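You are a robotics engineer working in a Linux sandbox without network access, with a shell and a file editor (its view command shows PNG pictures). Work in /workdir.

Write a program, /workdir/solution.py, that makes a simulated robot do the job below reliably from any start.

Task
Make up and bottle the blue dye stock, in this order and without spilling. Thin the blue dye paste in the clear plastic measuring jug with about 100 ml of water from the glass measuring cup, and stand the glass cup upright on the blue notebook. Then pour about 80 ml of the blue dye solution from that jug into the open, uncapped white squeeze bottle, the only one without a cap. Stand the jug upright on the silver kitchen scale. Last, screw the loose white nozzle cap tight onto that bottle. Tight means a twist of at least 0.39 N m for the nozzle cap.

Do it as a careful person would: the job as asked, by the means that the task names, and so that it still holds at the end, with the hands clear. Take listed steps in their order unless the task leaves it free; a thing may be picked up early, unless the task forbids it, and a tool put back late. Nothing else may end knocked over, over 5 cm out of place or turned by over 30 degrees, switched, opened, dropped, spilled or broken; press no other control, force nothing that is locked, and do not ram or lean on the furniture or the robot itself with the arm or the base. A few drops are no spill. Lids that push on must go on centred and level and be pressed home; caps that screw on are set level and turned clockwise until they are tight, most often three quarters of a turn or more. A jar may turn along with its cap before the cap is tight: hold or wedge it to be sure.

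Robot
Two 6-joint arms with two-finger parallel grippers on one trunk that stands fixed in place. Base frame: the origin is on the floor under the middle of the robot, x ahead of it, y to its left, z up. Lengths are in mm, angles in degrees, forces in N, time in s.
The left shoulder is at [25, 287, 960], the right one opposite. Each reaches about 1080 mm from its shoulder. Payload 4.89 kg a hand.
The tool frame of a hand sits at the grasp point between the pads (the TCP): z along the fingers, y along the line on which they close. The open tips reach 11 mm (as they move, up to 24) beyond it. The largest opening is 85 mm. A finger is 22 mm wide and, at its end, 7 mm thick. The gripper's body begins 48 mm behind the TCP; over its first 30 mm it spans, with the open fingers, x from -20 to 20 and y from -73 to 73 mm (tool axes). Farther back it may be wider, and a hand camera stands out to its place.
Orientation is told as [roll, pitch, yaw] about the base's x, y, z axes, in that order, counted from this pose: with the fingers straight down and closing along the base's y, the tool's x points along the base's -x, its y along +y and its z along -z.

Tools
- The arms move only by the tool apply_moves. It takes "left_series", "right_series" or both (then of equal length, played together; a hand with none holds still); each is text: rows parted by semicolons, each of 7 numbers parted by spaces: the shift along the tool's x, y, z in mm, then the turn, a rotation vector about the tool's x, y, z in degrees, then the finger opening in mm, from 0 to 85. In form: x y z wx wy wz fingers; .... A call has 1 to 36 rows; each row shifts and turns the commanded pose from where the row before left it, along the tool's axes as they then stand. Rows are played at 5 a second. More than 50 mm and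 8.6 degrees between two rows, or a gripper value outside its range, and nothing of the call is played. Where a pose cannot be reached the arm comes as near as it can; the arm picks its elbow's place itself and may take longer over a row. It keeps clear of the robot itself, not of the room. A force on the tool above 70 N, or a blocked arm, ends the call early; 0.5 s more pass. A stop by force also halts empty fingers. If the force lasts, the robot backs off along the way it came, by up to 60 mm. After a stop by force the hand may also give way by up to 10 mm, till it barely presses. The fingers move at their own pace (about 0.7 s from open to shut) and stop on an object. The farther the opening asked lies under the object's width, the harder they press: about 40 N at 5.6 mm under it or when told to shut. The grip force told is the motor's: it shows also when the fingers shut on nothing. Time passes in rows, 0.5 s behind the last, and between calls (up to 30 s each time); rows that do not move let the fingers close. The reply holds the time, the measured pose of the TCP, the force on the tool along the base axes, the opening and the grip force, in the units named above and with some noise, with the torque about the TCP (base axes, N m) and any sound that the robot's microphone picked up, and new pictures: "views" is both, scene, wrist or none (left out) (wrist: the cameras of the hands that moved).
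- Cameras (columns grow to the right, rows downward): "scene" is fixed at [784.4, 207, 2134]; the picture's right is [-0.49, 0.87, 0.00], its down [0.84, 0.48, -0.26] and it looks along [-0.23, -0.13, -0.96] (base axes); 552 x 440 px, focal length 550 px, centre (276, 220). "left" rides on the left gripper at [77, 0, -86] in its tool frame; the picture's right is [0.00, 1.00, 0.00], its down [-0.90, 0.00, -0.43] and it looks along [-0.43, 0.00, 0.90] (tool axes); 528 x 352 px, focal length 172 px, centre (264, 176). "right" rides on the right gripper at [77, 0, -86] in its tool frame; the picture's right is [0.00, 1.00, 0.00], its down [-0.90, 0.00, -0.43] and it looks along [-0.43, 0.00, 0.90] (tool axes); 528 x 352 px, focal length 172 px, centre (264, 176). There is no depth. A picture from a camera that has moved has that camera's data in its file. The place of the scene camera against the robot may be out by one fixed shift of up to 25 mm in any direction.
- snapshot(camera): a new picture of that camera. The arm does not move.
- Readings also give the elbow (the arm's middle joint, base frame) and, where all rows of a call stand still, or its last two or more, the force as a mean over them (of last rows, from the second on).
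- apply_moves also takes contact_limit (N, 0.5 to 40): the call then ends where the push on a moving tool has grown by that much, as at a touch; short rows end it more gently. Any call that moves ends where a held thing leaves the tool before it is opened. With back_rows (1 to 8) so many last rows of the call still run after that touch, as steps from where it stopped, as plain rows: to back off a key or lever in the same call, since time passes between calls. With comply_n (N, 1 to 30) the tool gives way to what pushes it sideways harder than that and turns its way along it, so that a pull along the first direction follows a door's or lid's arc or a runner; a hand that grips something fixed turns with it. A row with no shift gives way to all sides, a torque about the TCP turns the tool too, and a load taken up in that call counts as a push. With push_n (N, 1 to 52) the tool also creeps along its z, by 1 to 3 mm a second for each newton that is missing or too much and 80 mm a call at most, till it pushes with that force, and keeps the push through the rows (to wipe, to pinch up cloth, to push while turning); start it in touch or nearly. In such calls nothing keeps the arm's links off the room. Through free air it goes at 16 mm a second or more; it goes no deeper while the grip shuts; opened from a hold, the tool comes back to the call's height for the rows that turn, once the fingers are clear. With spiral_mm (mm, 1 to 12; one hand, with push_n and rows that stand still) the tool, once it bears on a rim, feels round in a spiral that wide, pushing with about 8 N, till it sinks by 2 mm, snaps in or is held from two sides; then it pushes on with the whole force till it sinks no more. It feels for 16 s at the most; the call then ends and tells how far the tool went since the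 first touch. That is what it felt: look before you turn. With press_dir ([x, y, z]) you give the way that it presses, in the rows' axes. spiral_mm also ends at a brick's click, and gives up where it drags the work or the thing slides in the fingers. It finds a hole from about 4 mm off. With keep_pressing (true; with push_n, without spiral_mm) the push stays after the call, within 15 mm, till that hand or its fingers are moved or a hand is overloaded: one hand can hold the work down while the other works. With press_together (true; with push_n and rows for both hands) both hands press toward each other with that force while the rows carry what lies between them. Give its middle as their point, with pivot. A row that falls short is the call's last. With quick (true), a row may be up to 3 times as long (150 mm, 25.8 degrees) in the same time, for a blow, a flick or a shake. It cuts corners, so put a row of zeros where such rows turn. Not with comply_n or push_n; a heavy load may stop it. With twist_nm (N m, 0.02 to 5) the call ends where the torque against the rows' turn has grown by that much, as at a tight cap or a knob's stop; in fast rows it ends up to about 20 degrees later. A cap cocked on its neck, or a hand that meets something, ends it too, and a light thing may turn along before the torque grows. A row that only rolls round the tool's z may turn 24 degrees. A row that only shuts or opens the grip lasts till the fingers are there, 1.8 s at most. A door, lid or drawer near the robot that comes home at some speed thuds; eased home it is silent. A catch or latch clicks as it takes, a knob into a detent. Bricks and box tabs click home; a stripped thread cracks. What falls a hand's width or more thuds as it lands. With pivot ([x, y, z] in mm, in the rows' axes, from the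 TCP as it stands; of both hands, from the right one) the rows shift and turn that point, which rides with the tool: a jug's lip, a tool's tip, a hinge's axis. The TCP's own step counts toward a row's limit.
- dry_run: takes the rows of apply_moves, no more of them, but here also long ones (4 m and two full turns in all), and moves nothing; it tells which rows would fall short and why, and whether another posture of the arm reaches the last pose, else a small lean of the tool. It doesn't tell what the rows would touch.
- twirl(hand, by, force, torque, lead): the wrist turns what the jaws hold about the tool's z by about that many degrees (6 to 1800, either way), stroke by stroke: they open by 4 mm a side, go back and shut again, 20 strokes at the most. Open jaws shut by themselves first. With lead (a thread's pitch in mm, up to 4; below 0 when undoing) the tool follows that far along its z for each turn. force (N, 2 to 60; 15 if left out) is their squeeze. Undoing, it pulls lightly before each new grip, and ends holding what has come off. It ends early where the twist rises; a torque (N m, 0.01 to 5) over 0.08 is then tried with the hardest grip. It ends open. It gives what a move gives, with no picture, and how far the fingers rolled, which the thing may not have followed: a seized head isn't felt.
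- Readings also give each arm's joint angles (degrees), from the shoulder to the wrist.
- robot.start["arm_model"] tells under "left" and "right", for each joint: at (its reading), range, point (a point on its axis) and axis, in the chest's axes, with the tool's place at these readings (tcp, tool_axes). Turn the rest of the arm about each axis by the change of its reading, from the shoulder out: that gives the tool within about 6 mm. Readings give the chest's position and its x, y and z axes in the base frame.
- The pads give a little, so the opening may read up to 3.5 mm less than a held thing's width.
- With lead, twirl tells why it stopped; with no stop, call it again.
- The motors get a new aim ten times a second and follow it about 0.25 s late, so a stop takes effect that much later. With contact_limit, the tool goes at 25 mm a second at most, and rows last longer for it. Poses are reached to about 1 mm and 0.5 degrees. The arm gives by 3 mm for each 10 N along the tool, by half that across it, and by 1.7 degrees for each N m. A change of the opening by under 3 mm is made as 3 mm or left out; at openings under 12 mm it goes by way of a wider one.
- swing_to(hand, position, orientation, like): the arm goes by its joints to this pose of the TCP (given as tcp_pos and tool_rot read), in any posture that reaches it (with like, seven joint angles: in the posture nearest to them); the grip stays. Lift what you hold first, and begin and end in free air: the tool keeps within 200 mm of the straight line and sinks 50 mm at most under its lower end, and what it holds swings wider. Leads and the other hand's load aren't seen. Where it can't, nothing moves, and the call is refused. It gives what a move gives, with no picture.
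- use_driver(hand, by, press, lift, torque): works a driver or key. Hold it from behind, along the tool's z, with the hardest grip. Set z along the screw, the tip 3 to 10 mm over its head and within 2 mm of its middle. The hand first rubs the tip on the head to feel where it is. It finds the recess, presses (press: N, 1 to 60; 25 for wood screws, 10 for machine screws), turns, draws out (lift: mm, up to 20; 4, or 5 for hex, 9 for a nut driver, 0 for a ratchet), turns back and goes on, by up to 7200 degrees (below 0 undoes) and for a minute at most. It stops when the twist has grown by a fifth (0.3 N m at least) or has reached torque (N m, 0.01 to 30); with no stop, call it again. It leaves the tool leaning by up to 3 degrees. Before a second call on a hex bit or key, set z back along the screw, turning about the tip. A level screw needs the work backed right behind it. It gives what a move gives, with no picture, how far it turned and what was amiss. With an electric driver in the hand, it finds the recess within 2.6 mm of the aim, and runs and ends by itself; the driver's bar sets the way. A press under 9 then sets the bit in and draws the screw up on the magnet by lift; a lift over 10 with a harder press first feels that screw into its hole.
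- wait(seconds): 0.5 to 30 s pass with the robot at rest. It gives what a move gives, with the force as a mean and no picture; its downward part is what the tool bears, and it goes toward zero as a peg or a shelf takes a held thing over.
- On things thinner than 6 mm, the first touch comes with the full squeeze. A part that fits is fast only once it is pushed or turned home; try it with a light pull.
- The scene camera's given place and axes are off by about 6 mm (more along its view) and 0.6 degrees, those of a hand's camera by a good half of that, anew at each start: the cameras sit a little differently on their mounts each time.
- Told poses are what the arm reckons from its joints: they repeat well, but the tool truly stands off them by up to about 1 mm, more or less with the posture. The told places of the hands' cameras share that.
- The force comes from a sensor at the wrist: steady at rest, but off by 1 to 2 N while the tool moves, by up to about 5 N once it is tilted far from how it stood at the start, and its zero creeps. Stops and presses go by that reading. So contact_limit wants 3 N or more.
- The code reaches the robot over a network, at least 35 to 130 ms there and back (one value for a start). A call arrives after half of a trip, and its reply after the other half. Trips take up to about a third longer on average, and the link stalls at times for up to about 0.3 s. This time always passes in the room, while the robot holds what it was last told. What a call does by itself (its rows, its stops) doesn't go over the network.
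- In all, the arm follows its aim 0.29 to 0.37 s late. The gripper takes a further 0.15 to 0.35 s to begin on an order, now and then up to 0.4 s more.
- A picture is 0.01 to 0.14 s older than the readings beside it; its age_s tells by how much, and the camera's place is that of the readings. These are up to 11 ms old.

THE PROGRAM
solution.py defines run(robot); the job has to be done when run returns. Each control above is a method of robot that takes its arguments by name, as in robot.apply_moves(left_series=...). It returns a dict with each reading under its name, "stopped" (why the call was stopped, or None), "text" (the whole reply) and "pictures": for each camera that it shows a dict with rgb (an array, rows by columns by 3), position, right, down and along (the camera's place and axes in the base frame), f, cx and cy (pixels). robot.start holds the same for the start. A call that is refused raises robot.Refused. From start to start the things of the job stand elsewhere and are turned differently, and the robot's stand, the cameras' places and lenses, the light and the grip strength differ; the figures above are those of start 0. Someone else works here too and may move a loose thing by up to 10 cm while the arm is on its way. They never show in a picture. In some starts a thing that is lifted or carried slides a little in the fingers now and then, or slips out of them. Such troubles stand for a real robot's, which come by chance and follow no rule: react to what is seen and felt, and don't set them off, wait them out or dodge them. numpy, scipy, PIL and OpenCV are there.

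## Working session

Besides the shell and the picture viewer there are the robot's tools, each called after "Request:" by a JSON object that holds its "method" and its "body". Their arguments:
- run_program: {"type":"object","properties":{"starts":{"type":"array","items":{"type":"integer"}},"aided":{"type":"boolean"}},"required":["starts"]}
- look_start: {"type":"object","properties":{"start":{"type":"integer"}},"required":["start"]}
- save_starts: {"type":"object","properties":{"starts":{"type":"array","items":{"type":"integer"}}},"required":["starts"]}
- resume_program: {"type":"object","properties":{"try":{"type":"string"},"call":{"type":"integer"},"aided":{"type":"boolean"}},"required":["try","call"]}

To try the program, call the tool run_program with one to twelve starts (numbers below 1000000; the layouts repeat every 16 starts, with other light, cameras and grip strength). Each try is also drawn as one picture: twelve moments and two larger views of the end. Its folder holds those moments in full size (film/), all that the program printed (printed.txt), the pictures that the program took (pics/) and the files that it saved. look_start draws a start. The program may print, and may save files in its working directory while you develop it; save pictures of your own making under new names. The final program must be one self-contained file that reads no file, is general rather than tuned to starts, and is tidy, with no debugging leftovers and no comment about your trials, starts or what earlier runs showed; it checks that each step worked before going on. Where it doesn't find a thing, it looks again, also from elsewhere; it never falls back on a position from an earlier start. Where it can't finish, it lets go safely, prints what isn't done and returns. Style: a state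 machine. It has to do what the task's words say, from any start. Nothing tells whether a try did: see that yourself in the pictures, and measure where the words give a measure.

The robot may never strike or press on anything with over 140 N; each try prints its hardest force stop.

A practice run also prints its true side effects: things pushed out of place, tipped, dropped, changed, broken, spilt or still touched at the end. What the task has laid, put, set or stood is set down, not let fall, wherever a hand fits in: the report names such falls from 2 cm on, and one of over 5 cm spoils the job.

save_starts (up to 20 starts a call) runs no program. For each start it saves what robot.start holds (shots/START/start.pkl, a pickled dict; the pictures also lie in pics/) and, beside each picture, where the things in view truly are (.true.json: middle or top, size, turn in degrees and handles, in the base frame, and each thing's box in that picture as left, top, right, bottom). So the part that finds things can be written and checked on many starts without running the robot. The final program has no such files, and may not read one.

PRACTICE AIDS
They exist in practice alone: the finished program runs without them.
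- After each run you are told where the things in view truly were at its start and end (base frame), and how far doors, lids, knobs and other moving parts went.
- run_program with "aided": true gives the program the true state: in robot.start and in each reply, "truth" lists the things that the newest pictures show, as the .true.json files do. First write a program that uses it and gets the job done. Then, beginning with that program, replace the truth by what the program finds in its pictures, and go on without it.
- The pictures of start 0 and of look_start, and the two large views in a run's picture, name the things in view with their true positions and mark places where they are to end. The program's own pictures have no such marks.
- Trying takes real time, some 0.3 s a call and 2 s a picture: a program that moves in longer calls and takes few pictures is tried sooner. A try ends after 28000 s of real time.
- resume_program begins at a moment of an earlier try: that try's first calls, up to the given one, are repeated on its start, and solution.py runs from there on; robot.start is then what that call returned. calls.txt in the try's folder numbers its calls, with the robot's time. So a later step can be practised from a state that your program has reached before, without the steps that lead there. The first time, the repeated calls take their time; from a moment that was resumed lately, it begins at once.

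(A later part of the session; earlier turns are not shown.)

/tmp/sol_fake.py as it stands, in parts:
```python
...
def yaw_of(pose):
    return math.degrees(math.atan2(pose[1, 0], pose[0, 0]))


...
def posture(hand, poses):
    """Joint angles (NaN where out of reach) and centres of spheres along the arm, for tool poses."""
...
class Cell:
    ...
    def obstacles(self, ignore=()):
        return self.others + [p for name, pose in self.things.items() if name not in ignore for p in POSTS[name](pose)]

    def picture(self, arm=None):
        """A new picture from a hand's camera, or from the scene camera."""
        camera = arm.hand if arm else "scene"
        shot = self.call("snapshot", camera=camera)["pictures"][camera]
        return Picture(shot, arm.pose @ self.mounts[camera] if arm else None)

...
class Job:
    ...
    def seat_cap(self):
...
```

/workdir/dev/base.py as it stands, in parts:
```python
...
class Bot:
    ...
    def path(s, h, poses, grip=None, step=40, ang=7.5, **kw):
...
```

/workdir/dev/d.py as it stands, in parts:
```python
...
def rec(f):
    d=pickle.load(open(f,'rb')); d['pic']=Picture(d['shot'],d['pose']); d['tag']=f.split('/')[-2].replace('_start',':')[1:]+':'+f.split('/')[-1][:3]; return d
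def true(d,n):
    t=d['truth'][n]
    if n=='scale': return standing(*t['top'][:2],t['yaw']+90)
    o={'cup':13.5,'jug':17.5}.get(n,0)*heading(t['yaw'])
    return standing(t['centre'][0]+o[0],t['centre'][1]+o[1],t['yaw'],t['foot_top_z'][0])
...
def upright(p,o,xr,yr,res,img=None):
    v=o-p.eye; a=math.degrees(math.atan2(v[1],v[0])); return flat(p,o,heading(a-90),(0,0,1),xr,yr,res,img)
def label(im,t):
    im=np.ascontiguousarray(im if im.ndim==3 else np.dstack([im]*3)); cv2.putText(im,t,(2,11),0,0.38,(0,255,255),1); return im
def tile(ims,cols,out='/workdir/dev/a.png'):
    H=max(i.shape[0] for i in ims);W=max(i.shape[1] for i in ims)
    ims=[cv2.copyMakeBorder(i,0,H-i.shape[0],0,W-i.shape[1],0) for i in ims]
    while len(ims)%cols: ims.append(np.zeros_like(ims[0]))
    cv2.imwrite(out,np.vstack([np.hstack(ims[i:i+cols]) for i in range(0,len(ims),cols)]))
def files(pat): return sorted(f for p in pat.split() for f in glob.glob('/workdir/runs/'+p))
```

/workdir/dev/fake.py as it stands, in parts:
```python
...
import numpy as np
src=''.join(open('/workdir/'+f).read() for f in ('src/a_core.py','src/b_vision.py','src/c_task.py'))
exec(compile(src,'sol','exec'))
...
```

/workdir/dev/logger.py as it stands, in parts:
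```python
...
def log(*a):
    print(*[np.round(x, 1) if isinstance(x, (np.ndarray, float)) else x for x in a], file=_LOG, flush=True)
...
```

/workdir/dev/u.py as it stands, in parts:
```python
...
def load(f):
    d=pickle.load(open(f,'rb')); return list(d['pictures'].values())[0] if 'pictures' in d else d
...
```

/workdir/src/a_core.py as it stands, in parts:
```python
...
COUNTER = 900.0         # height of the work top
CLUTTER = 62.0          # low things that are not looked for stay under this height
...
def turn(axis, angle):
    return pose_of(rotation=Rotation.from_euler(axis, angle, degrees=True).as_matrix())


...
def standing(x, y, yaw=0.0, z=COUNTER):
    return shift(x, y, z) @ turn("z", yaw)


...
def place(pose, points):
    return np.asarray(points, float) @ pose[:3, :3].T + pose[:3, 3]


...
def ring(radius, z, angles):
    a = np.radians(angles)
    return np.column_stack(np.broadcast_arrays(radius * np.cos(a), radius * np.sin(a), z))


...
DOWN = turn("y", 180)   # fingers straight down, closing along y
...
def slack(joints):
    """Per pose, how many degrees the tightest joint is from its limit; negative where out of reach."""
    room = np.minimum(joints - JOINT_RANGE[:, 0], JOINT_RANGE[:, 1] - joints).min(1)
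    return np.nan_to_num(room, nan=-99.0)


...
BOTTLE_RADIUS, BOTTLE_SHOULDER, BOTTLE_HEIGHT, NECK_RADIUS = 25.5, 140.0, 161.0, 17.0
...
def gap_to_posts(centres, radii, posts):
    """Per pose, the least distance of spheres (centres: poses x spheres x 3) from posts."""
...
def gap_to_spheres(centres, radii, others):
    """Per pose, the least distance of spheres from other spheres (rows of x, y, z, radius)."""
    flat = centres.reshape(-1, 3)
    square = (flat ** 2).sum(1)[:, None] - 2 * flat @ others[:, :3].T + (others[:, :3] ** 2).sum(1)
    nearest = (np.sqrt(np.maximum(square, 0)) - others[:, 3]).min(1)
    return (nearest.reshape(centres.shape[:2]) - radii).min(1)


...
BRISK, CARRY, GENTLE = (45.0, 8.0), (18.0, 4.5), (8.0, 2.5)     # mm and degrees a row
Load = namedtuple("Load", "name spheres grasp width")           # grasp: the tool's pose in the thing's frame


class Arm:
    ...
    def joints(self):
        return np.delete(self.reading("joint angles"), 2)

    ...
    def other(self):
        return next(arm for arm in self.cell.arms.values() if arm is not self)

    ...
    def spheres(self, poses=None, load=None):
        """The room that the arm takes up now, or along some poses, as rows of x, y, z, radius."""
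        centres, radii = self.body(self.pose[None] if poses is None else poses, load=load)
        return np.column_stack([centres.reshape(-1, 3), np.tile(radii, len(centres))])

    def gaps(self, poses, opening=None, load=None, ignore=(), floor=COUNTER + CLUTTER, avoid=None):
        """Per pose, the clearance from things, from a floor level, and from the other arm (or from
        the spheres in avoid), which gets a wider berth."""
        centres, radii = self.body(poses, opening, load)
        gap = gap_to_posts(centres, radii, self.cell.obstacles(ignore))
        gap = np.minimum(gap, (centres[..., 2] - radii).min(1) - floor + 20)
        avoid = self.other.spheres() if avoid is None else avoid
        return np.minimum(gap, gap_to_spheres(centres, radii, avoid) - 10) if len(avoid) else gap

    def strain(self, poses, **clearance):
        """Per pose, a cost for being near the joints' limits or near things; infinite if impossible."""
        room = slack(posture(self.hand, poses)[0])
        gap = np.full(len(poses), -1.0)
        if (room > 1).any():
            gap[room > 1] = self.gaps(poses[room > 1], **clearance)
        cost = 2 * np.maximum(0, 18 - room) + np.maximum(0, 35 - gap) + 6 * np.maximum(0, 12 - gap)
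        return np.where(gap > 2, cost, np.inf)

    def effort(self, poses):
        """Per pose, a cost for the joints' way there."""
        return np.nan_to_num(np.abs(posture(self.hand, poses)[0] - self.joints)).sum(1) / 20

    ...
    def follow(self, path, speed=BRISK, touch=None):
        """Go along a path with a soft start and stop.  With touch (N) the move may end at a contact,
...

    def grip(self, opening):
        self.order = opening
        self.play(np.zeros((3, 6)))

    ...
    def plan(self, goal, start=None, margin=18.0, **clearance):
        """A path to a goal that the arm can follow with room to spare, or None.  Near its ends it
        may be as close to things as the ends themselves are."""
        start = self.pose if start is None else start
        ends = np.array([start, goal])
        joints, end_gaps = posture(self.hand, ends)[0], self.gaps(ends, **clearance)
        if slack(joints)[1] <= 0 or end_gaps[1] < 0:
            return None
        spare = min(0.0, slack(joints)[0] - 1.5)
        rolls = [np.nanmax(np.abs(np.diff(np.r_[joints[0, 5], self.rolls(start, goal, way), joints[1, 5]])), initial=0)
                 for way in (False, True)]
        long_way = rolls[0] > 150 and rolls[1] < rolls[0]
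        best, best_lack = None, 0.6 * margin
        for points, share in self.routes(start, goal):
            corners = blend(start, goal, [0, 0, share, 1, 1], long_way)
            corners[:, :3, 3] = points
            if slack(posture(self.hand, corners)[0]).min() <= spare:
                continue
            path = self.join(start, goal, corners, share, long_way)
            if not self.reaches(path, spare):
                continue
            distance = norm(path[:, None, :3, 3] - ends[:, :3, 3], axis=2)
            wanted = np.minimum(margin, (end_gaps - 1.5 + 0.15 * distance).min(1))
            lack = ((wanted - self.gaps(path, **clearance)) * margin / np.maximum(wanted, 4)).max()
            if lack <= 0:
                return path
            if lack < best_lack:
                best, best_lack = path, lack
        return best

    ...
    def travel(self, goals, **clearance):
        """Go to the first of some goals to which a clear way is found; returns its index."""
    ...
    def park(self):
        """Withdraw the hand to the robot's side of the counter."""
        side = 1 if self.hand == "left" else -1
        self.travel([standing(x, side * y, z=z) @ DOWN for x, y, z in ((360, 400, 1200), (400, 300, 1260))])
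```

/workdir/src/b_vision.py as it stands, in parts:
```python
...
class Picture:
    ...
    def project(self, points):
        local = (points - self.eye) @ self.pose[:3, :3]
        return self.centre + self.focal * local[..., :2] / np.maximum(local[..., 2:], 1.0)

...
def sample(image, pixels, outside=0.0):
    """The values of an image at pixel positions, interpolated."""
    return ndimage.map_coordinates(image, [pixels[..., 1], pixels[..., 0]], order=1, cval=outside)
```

View /workdir/dev/a.png

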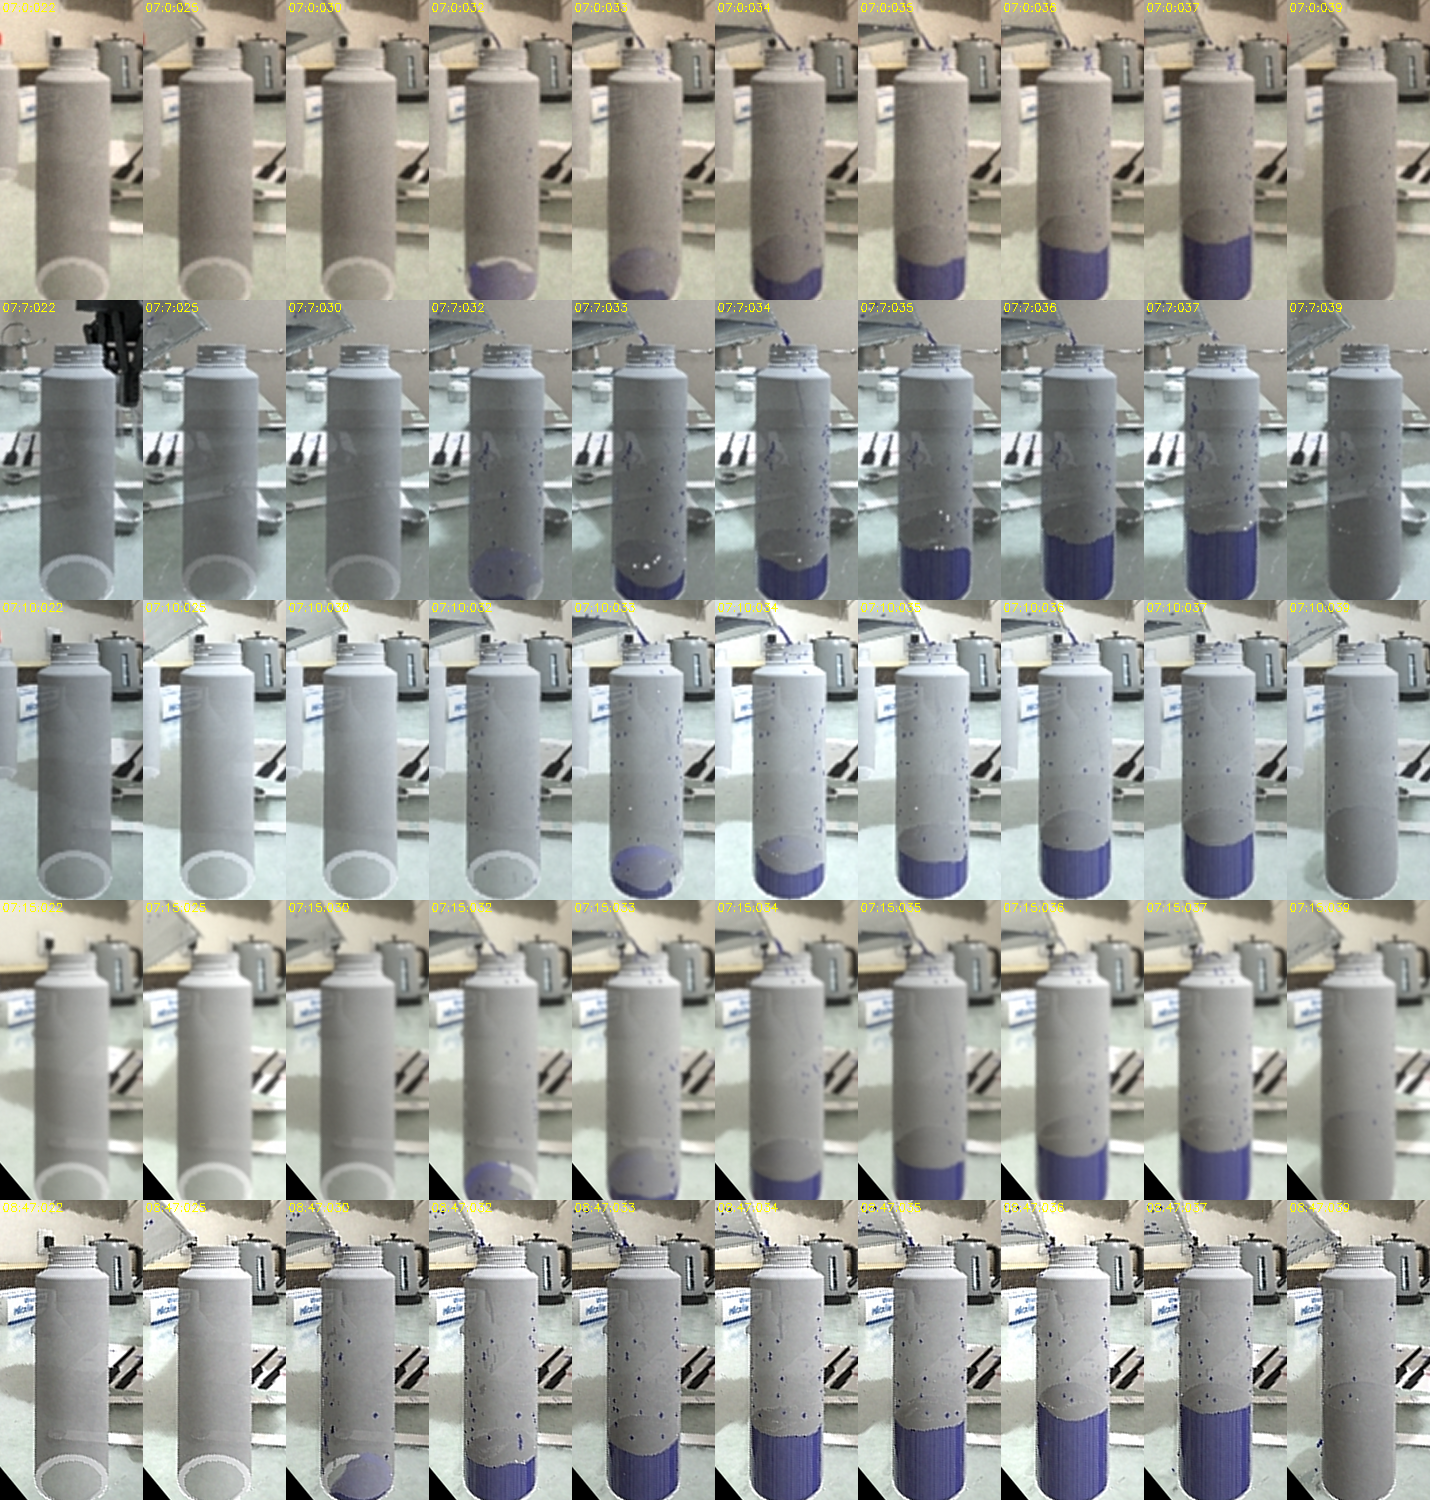

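```bash
cd /workdir && python3 - <<'E'
import sys; sys.path.insert(0,'dev')
from d import *
for r in files('007_start* 008_start*'):
    F=sorted(glob.glob(r+'/*seat_cap.pkl')); G=sorted(glob.glob(r+'/*left_clear_hands.pkl'))
    if not F: continue
    a,b=rec(F[-1]),rec(G[0]); T=a['tools']; U=b['tools']
    tw=[l.split()[1:3] for l in open(r+'/log.txt') if l.startswith('  twirl')]
    print(r[-11:],posture('left',T['left'][None])[0][0].round(),'end q6',posture('left',U['left'][None])[0][0][5].round(),'yaw',round(yaw_of(T['left'])),round(yaw_of(U['left'])),'holder',round(yaw_of(T['right'])),tw, round(U['left'][2,3]-T['left'][2,3],1))
E
python3 -c "
import pickle
d=pickle.load(open('/workdir/shots/0/start.pkl','rb'));print([j['range'] for j in d['arm_model']['left']['joints']] if 'joints' in d['arm_model']['left'] else d['arm_model']['left'])" | cut -c1-400
```

```text
/007_start0 [  16.   33.   57.   90.   90. -134.] end q6 11.0 yaw 30 175 holder -160 [['426.0', '5']] 0.3
007_start10 [  16.   34.   55.   88.   90. -133.] end q6 -127.0 yaw 30 36 holder -161 [['313.0', '7'], ['119.0', '4']] -0.6
007_start15 [ 21.  47.  32.  79.  90. -69.] end q6 -112.0 yaw 90 47 holder -80 [['440.0', '6'], ['0.0', '2']] -7.6
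007_start16 [  16.   33.   57.   90.   90. -134.] end q6 -133.0 yaw 30 32 holder -160 [['292.0', '6'], ['137.0', '4']] -1.0
/007_start7 [21. 39. 47. 86. 90. 80.] end q6 -127.0 yaw -120 32 holder -130 [['428.0', '6']] -4.5
008_start17 [  17.   32.   57.   89.   90. -103.] end q6 -87.0 yaw 60 76 holder -110 [['435.0', '7']] -3.1
008_start26 [  16.   34.   55.   89.   90. -134.] end q6 -114.0 yaw 30 50 holder -161 [['320.0', '7'], ['123.0', '4']] -1.2
008_start31 [ 20.  47.  33.  80.  90. -70.] end q6 -175.0 yaw 90 -16 holder -80 [['196.0', '5']] -1.0
008_start32 [  16.   33.   57.   90.   90. -134.] end q6 -121.0 yaw 30 43 holder -161 [['432.0', '7'], ['6.0', '2']] -3.0
008_start33 [  17.   33.   57.   89.   90. -103.] end q6 -38.0 yaw 60 125 holder -110 [['432.0', '5']] -2.4
008_start39 [21. 39. 46. 85. 90. 81.] end q6 -45.0 yaw -120 115 holder -130 [['590.0', '4']] 5.5
008_start42 [  16.   34.   55.   89.   90. -134.] end q6 -111.0 yaw 30 52 holder -160 [['320.0', '7'], ['124.0', '4']] -1.0
008_start47 [ 20.  47.  32.  79.  90. -70.] end q6 44.0 yaw 90 -156 holder -80 [['440.0', '4']] 9.2
{'at': [14.73, -15.75, 0.0, 71.54, 55.87, 90.02, 14.7], 'range': [[-170.0, 170.0], [-95.0, 112.0], [0.0, 0.0], [2.0, 164.0], [-66.0, 273.0], [-170.0, 170.0], [-175.0, 175.0]], 'point': [[60.0, 420.0, 0.0], [24.9, 286.5, 0.0], [24.9, 286.5, 0.0], [-53.4, 442.6, 409.0], [260.2, 360.1, 629.5], [227.9, 237.3, 629.5], [324.7, 211.9, 529.6]], 'axis': [[0.0, 0.0, -1.0], [0.2542, 0.9671, 0.0], [0.0, 0.0, 
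```

```bash
cd /workdir && python3 - <<'E'
s=open('src/a_core.py').read()
s=s.replace('''Load = namedtuple("Load", "name spheres grasp width")           # grasp: the tool's pose in the thing's frame
''','''# grasp: the tool's pose in the thing's frame; width: of the thing there; opening: of the fingers around it
Load = namedtuple("Load", "name spheres grasp width opening")
''')
a=s.index("    def gaps(self"); b=s.index("    def effort(self")
s=s[:a]+'''    def gaps(self, poses, opening=None, load=None, ignore=(), floor=COUNTER + CLUTTER, avoid=None):
        """Per pose, three clearances: from things, from a floor level, and from the other arm (or from
        the spheres in avoid), which gets a wider berth."""
        centres, radii = self.body(poses, opening, load)
        avoid = self.other.spheres() if avoid is None else avoid
        return np.column_stack([gap_to_posts(centres, radii, self.cell.obstacles(ignore)),
                                (centres[..., 2] - radii).min(1) - floor + 20,
                                gap_to_spheres(centres, radii, avoid) - 10])

    def strain(self, poses, **clearance):
        """Per pose, a cost for being near the joints' limits or near things; infinite if impossible."""
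        room = slack(posture(self.hand, poses)[0])
        gap = np.full(len(poses), -1.0)
        if (room > 1).any():
            gap[room > 1] = self.gaps(poses[room > 1], **clearance).min(1)
        cost = 2 * np.maximum(0, 18 - room) + np.maximum(0, 35 - gap) + 6 * np.maximum(0, 12 - gap)
        return np.where(gap > 2, cost, np.inf)

'''+s[b:]
s=s.replace("        if slack(joints)[1] <= 0 or end_gaps[1] < 0:","        if slack(joints)[1] <= 0 or end_gaps[1].min() < 0:")
s=s.replace('''            distance = norm(path[:, None, :3, 3] - ends[:, :3, 3], axis=2)
            wanted = np.minimum(margin, (end_gaps - 1.5 + 0.15 * distance).min(1))
''','''            distance = norm(path[:, None, :3, 3] - ends[:, :3, 3], axis=2)
            wanted = np.minimum(margin, (end_gaps - 1.5 + 0.15 * distance[..., None]).min(1))
''')
s=s.replace('''    def grip(self, opening):''','''    def roll_to(self, angle):
        """Turn the last joint alone; a higher angle leaves more room for turning clockwise."""
        by = (self.joints[5] if self.hand == "left" else -self.joints[5]) - angle
        self.follow(np.array([self.pose @ turn("z", a) for a in np.linspace(0, by, 30)[1:]]))

    def grip(self, opening):''')
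s=s.replace('''        self.travel([standing(x, side * y, z=z) @ DOWN for x, y, z in ((360, 400, 1200), (400, 300, 1260))])
''','''        self.travel([standing(x, side * y, z=z) @ DOWN for x, y, z in ((360, 400, 1200), (400, 300, 1260))])
        self.grip(85)
''')
open('src/a_core.py','w').write(s)
E
cat >> src/b_vision.py <<'E'


def blueness(picture):
    red, green, blue = np.moveaxis(picture.rgb + 10, 2, 0)
    return np.log(2 * blue / (red + green))


# ---------------------------------------------------------------- levels

JUG_BORE, JUG_TAPER, JUG_FLOOR = 38.3, 0.122, 2.0       # inner radius at height 0, and its growth with height
BOTTLE_BORE, BOTTLE_FLOOR = 24.0, 2.0


def facing(picture, pose):
    """The heading from a thing toward the camera, in the thing's frame."""
    x, y, _ = place(inv(pose), picture.eye)
    return math.degrees(math.atan2(y, x))


def jug_content(picture, pose):
    """The volume in the standing jug, from the height of the far edge of the blue surface."""
    heights = np.arange(-6, 70, 0.5)
    angles = facing(picture, pose) + np.arange(120, 241, 4)
    points = np.array([ring(JUG_BORE + JUG_TAPER * h, h, angles) for h in heights])
    pixels = picture.project(place(pose, points))
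    profile = np.median(sample(blueness(picture), pixels), axis=1)
    drop = -ndimage.gaussian_filter1d(profile, 3, order=1)
    return heights[drop.argmax()], drop.max()


def bottle_content(picture, pose):
    """The volume in the bottle, from how high the blue shows through its near wall."""
    heights = np.arange(0, BOTTLE_SHOULDER - 10, 0.5)
    angles = facing(picture, pose) + np.arange(-55, 56, 5)
    points = np.array([ring(BOTTLE_BORE, h, angles) for h in heights])
    blue = sample(blueness(picture), picture.project(place(pose, points)))
    blue -= np.median(blue[-60:])
    body = np.median(blue[6:14])
    if body < 0.15:
        return 0.0
    tops = heights[np.cumsum(blue - body / 2, axis=0).argmax(0)]
    return math.pi * BOTTLE_BORE ** 2 * max(0.0, np.mean(np.sort(tops)[2:-2]) - BOTTLE_FLOOR) / 1000
E
python3 - <<'E'
import sys; sys.path.insert(0,'dev')
from d import *
for r in files('007_start* 008_start*'):
    F=sorted(glob.glob(r+'/*right_pour_water.pkl')); G=sorted(glob.glob(r+'/*left_pour_dye.pkl'))
    if len(G)<5: continue
    o=[jug_content(d['pic'],true(d,'jug')) for d in map(rec,F)]
    print(r[-9:],np.array([h for h,_ in o]),round(min(q for _,q in o),3),np.array([bottle_content(d['pic'],true(d,'bottle')) for d in map(rec,G[6:])]).round())
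ims=[]
for r in ('007_start0','007_start7','007_start10','007_start15','008_start47'):
    F=files(r+'/*right_pour_water.pkl')
    for k in (0,1,4,5,6,7,8):
        d=rec(F[k]); ims.append(label(upright(d['pic'],true(d,'jug')[:3,3],(-75,75),(-60,120),0.7),d['tag']))
tile(ims,7)
E
```

```text
Traceback (most recent call last):
  File "<stdin>", line 2, in <module>
  File "/workdir/dev/d.py", line 4, in <module>
    exec(compile(''.join(open('/workdir/src/'+f).read() for f in ('a_core.py','b_vision.py','c_task.py')),'sol','exec'))
    ~~~~^^^^^^^^^^^^^^^^^^^^^^^^^^^^^^^^^^^^^^^^^^^^^^^^^^^^^^^^^^^^^^^^^^^^^^^^^^^^^^^^^^^^^^^^^^^^^^^^^^^^^^^^^^^^^^^^
  File "sol", line 659, in <module>
TypeError: Load.__new__() missing 1 required positional argument: 'opening'
```

View /workdir/dev/a.png

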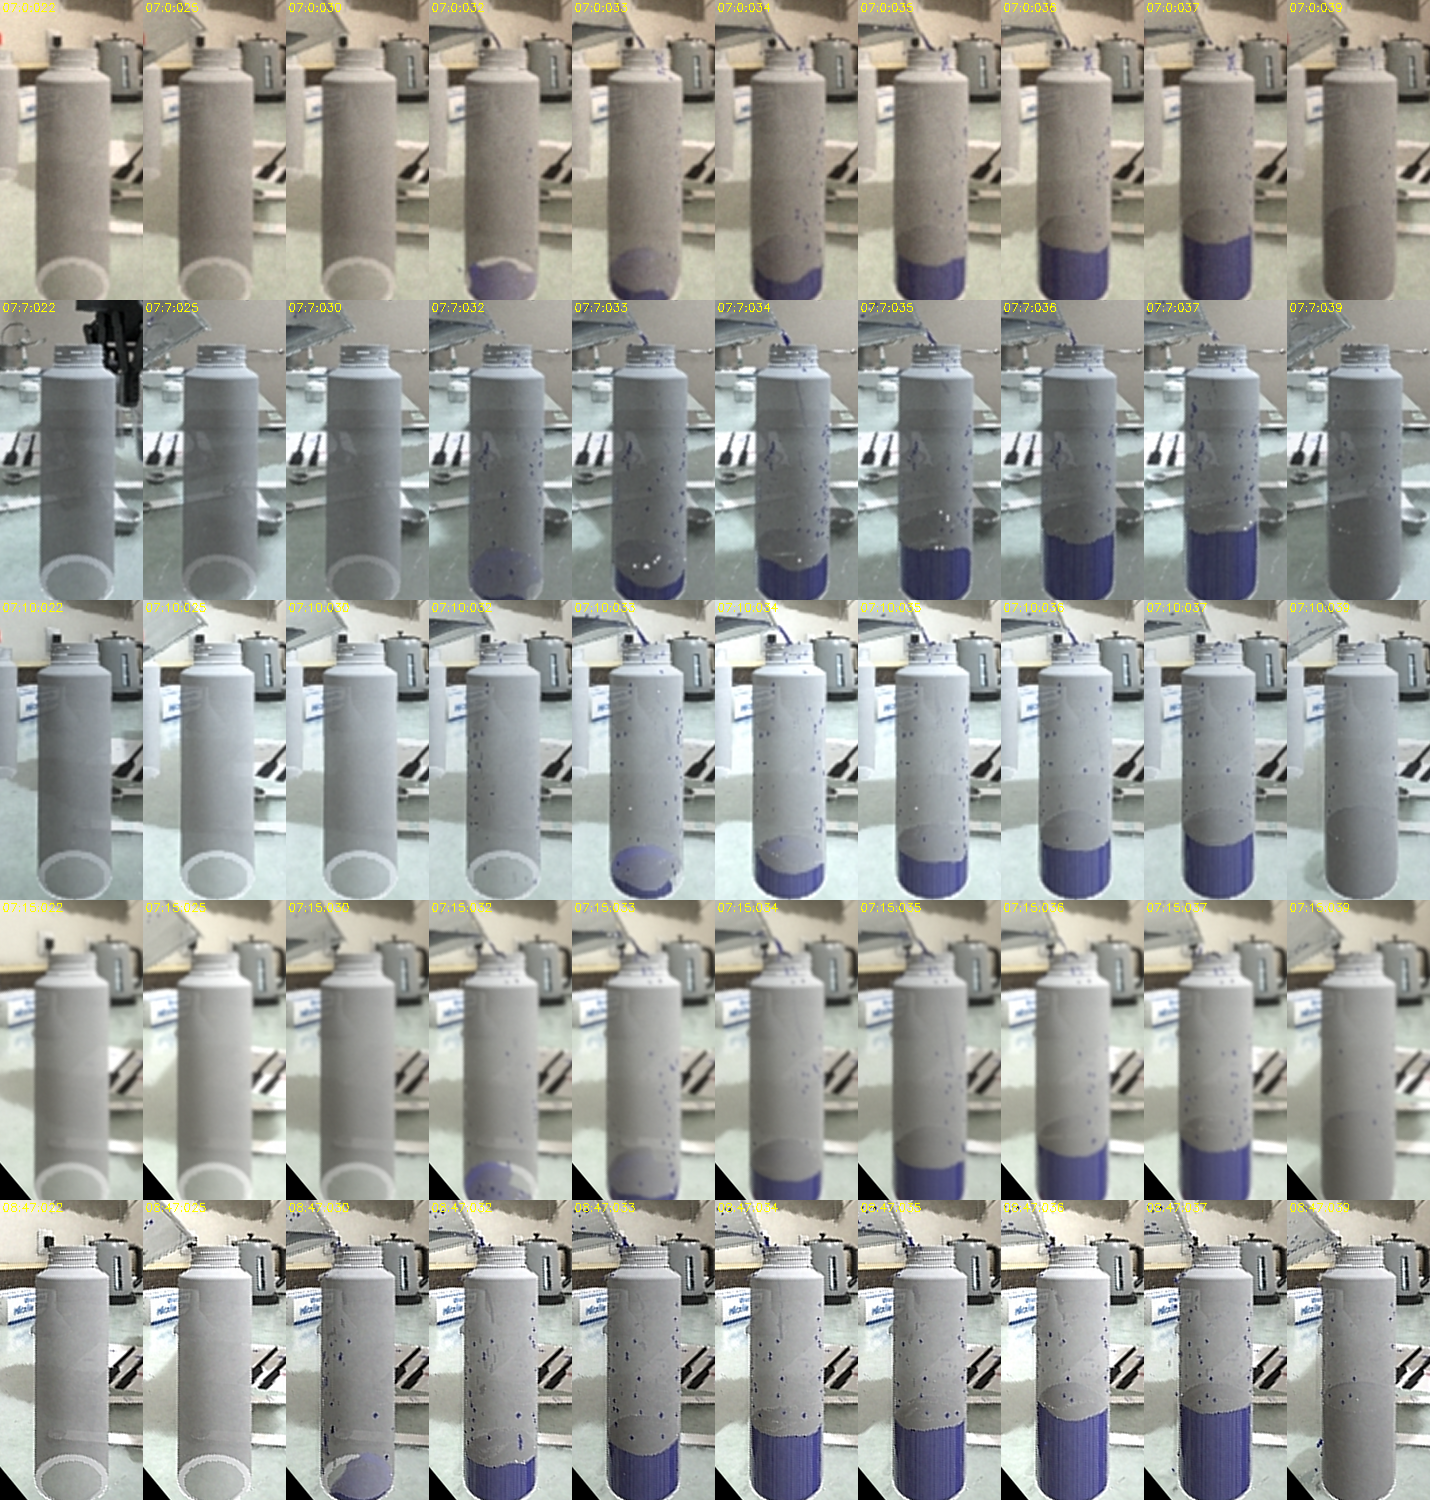

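```bash
cd /workdir && sed -i "s/('a_core.py','b_vision.py','c_task.py')/('a_core.py','b_vision.py')/" dev/d.py && cat > /tmp/lv.py <<'E'
import sys; sys.path.insert(0,'dev')
from d import *
for r in files('007_start* 008_start*'):
    F=sorted(glob.glob(r+'/*right_pour_water.pkl')); G=sorted(glob.glob(r+'/*left_pour_dye.pkl'))
    if len(G)<5: continue
    o=[jug_content(d['pic'],true(d,'jug')) for d in map(rec,F)]
    print(r[-9:],np.array([h for h,_ in o]),round(min(q for _,q in o),3),np.array([bottle_content(d['pic'],true(d,'bottle')) for d in map(rec,G[6:])]).round())
ims=[]
for r in ('007_start0','007_start7','007_start10','008_start47'):
    F=files(r+'/*right_pour_water.pkl')
    for k in (0,4,5,6,7,8):
        d=rec(F[k]); ims.append(label(upright(d['pic'],true(d,'jug')[:3,3],(-75,75),(-50,110),0.75),d['tag']))
tile(ims,6)
E
python3 /tmp/lv.py
```

```text
07_start0 [11.  11.  11.  11.5 12.5 18.5 26.  30.5 32.5] 0.009 [ 0.  0.  0.  0.  9. 23. 40. 55. 65.  0.]
7_start10 [ 7.   7.   7.5  6.5  7.  14.  21.  26.  27.5] 0.011 [0. 0. 0. 0. 0. 0. 0. 0. 0. 0.]
7_start15 [ 3.   3.   3.   2.5  4.  10.  17.  21.5 23.5] 0.003 [ 0.  0.  0.  0.  0. 21. 35. 50. 55.  0.]
7_start16 [ 9.5  9.5  9.   9.  10.  57.  18.5 19.  19. ] 0.003 [ 0.  0.  0.  0.  0.  0.  0. 14. 21.  0.]
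07_start7 [10.5 10.5 10.5 10.5 12.  20.5 24.5 30.5 32. ] 0.003 [ 0.  0.  0.  0. 17. 37. 56. 66. 75.  0.]
8_start17 [ 8.   7.5  7.5  7.5  8.  15.5 21.  25.5 25.5] 0.009 [ 0.  0.  0.  0.  7. 31. 45. 65. 67.  0.]
8_start26 [11.  10.  10.5  9.5 10.5 16.5 23.  28.5 31.5] 0.007 [ 0.  0.  0.  0. 19. 21. 39. 55. 62.  0.]
8_start31 [10.  10.  10.  10.  12.5 19.  25.  29.5 31. ] 0.016 [ 0.  0.  0. 14. 24. 51. 64. 74. 80.  0.]
8_start32 [ 5.5  5.5  5.   5.   8.5 56.5 20.5 25.  26.5] 0.003 [ 0.  0.  0. 26. 19. 33. 53. 65. 74.  0.]
8_start33 [10.5 11.5 11.  11.5 12.5 20.5 25.  31.5 31. ] 0.009 [ 0.  0.  0.  0. 12. 29. 47. 58. 68.  0.]
8_start39 [-0.5 -0.5 -2.  -0.5  0.   7.  11.5 17.5 19. ] 0.021 [ 0.  0.  0.  0. 11. 26. 40. 53. 63.  0.]
8_start42 [ 8.   8.   8.   8.   9.  15.  21.5 27.  28. ] 0.01 [0. 0. 0. 0. 0. 0. 0. 0. 0. 0.]
8_start47 [ 7.   7.   7.   7.  11.  16.5 23.5 28.  30. ] 0.015 [ 0.  0. 25. 39. 53. 72. 80. 94. 99.  0.]
```

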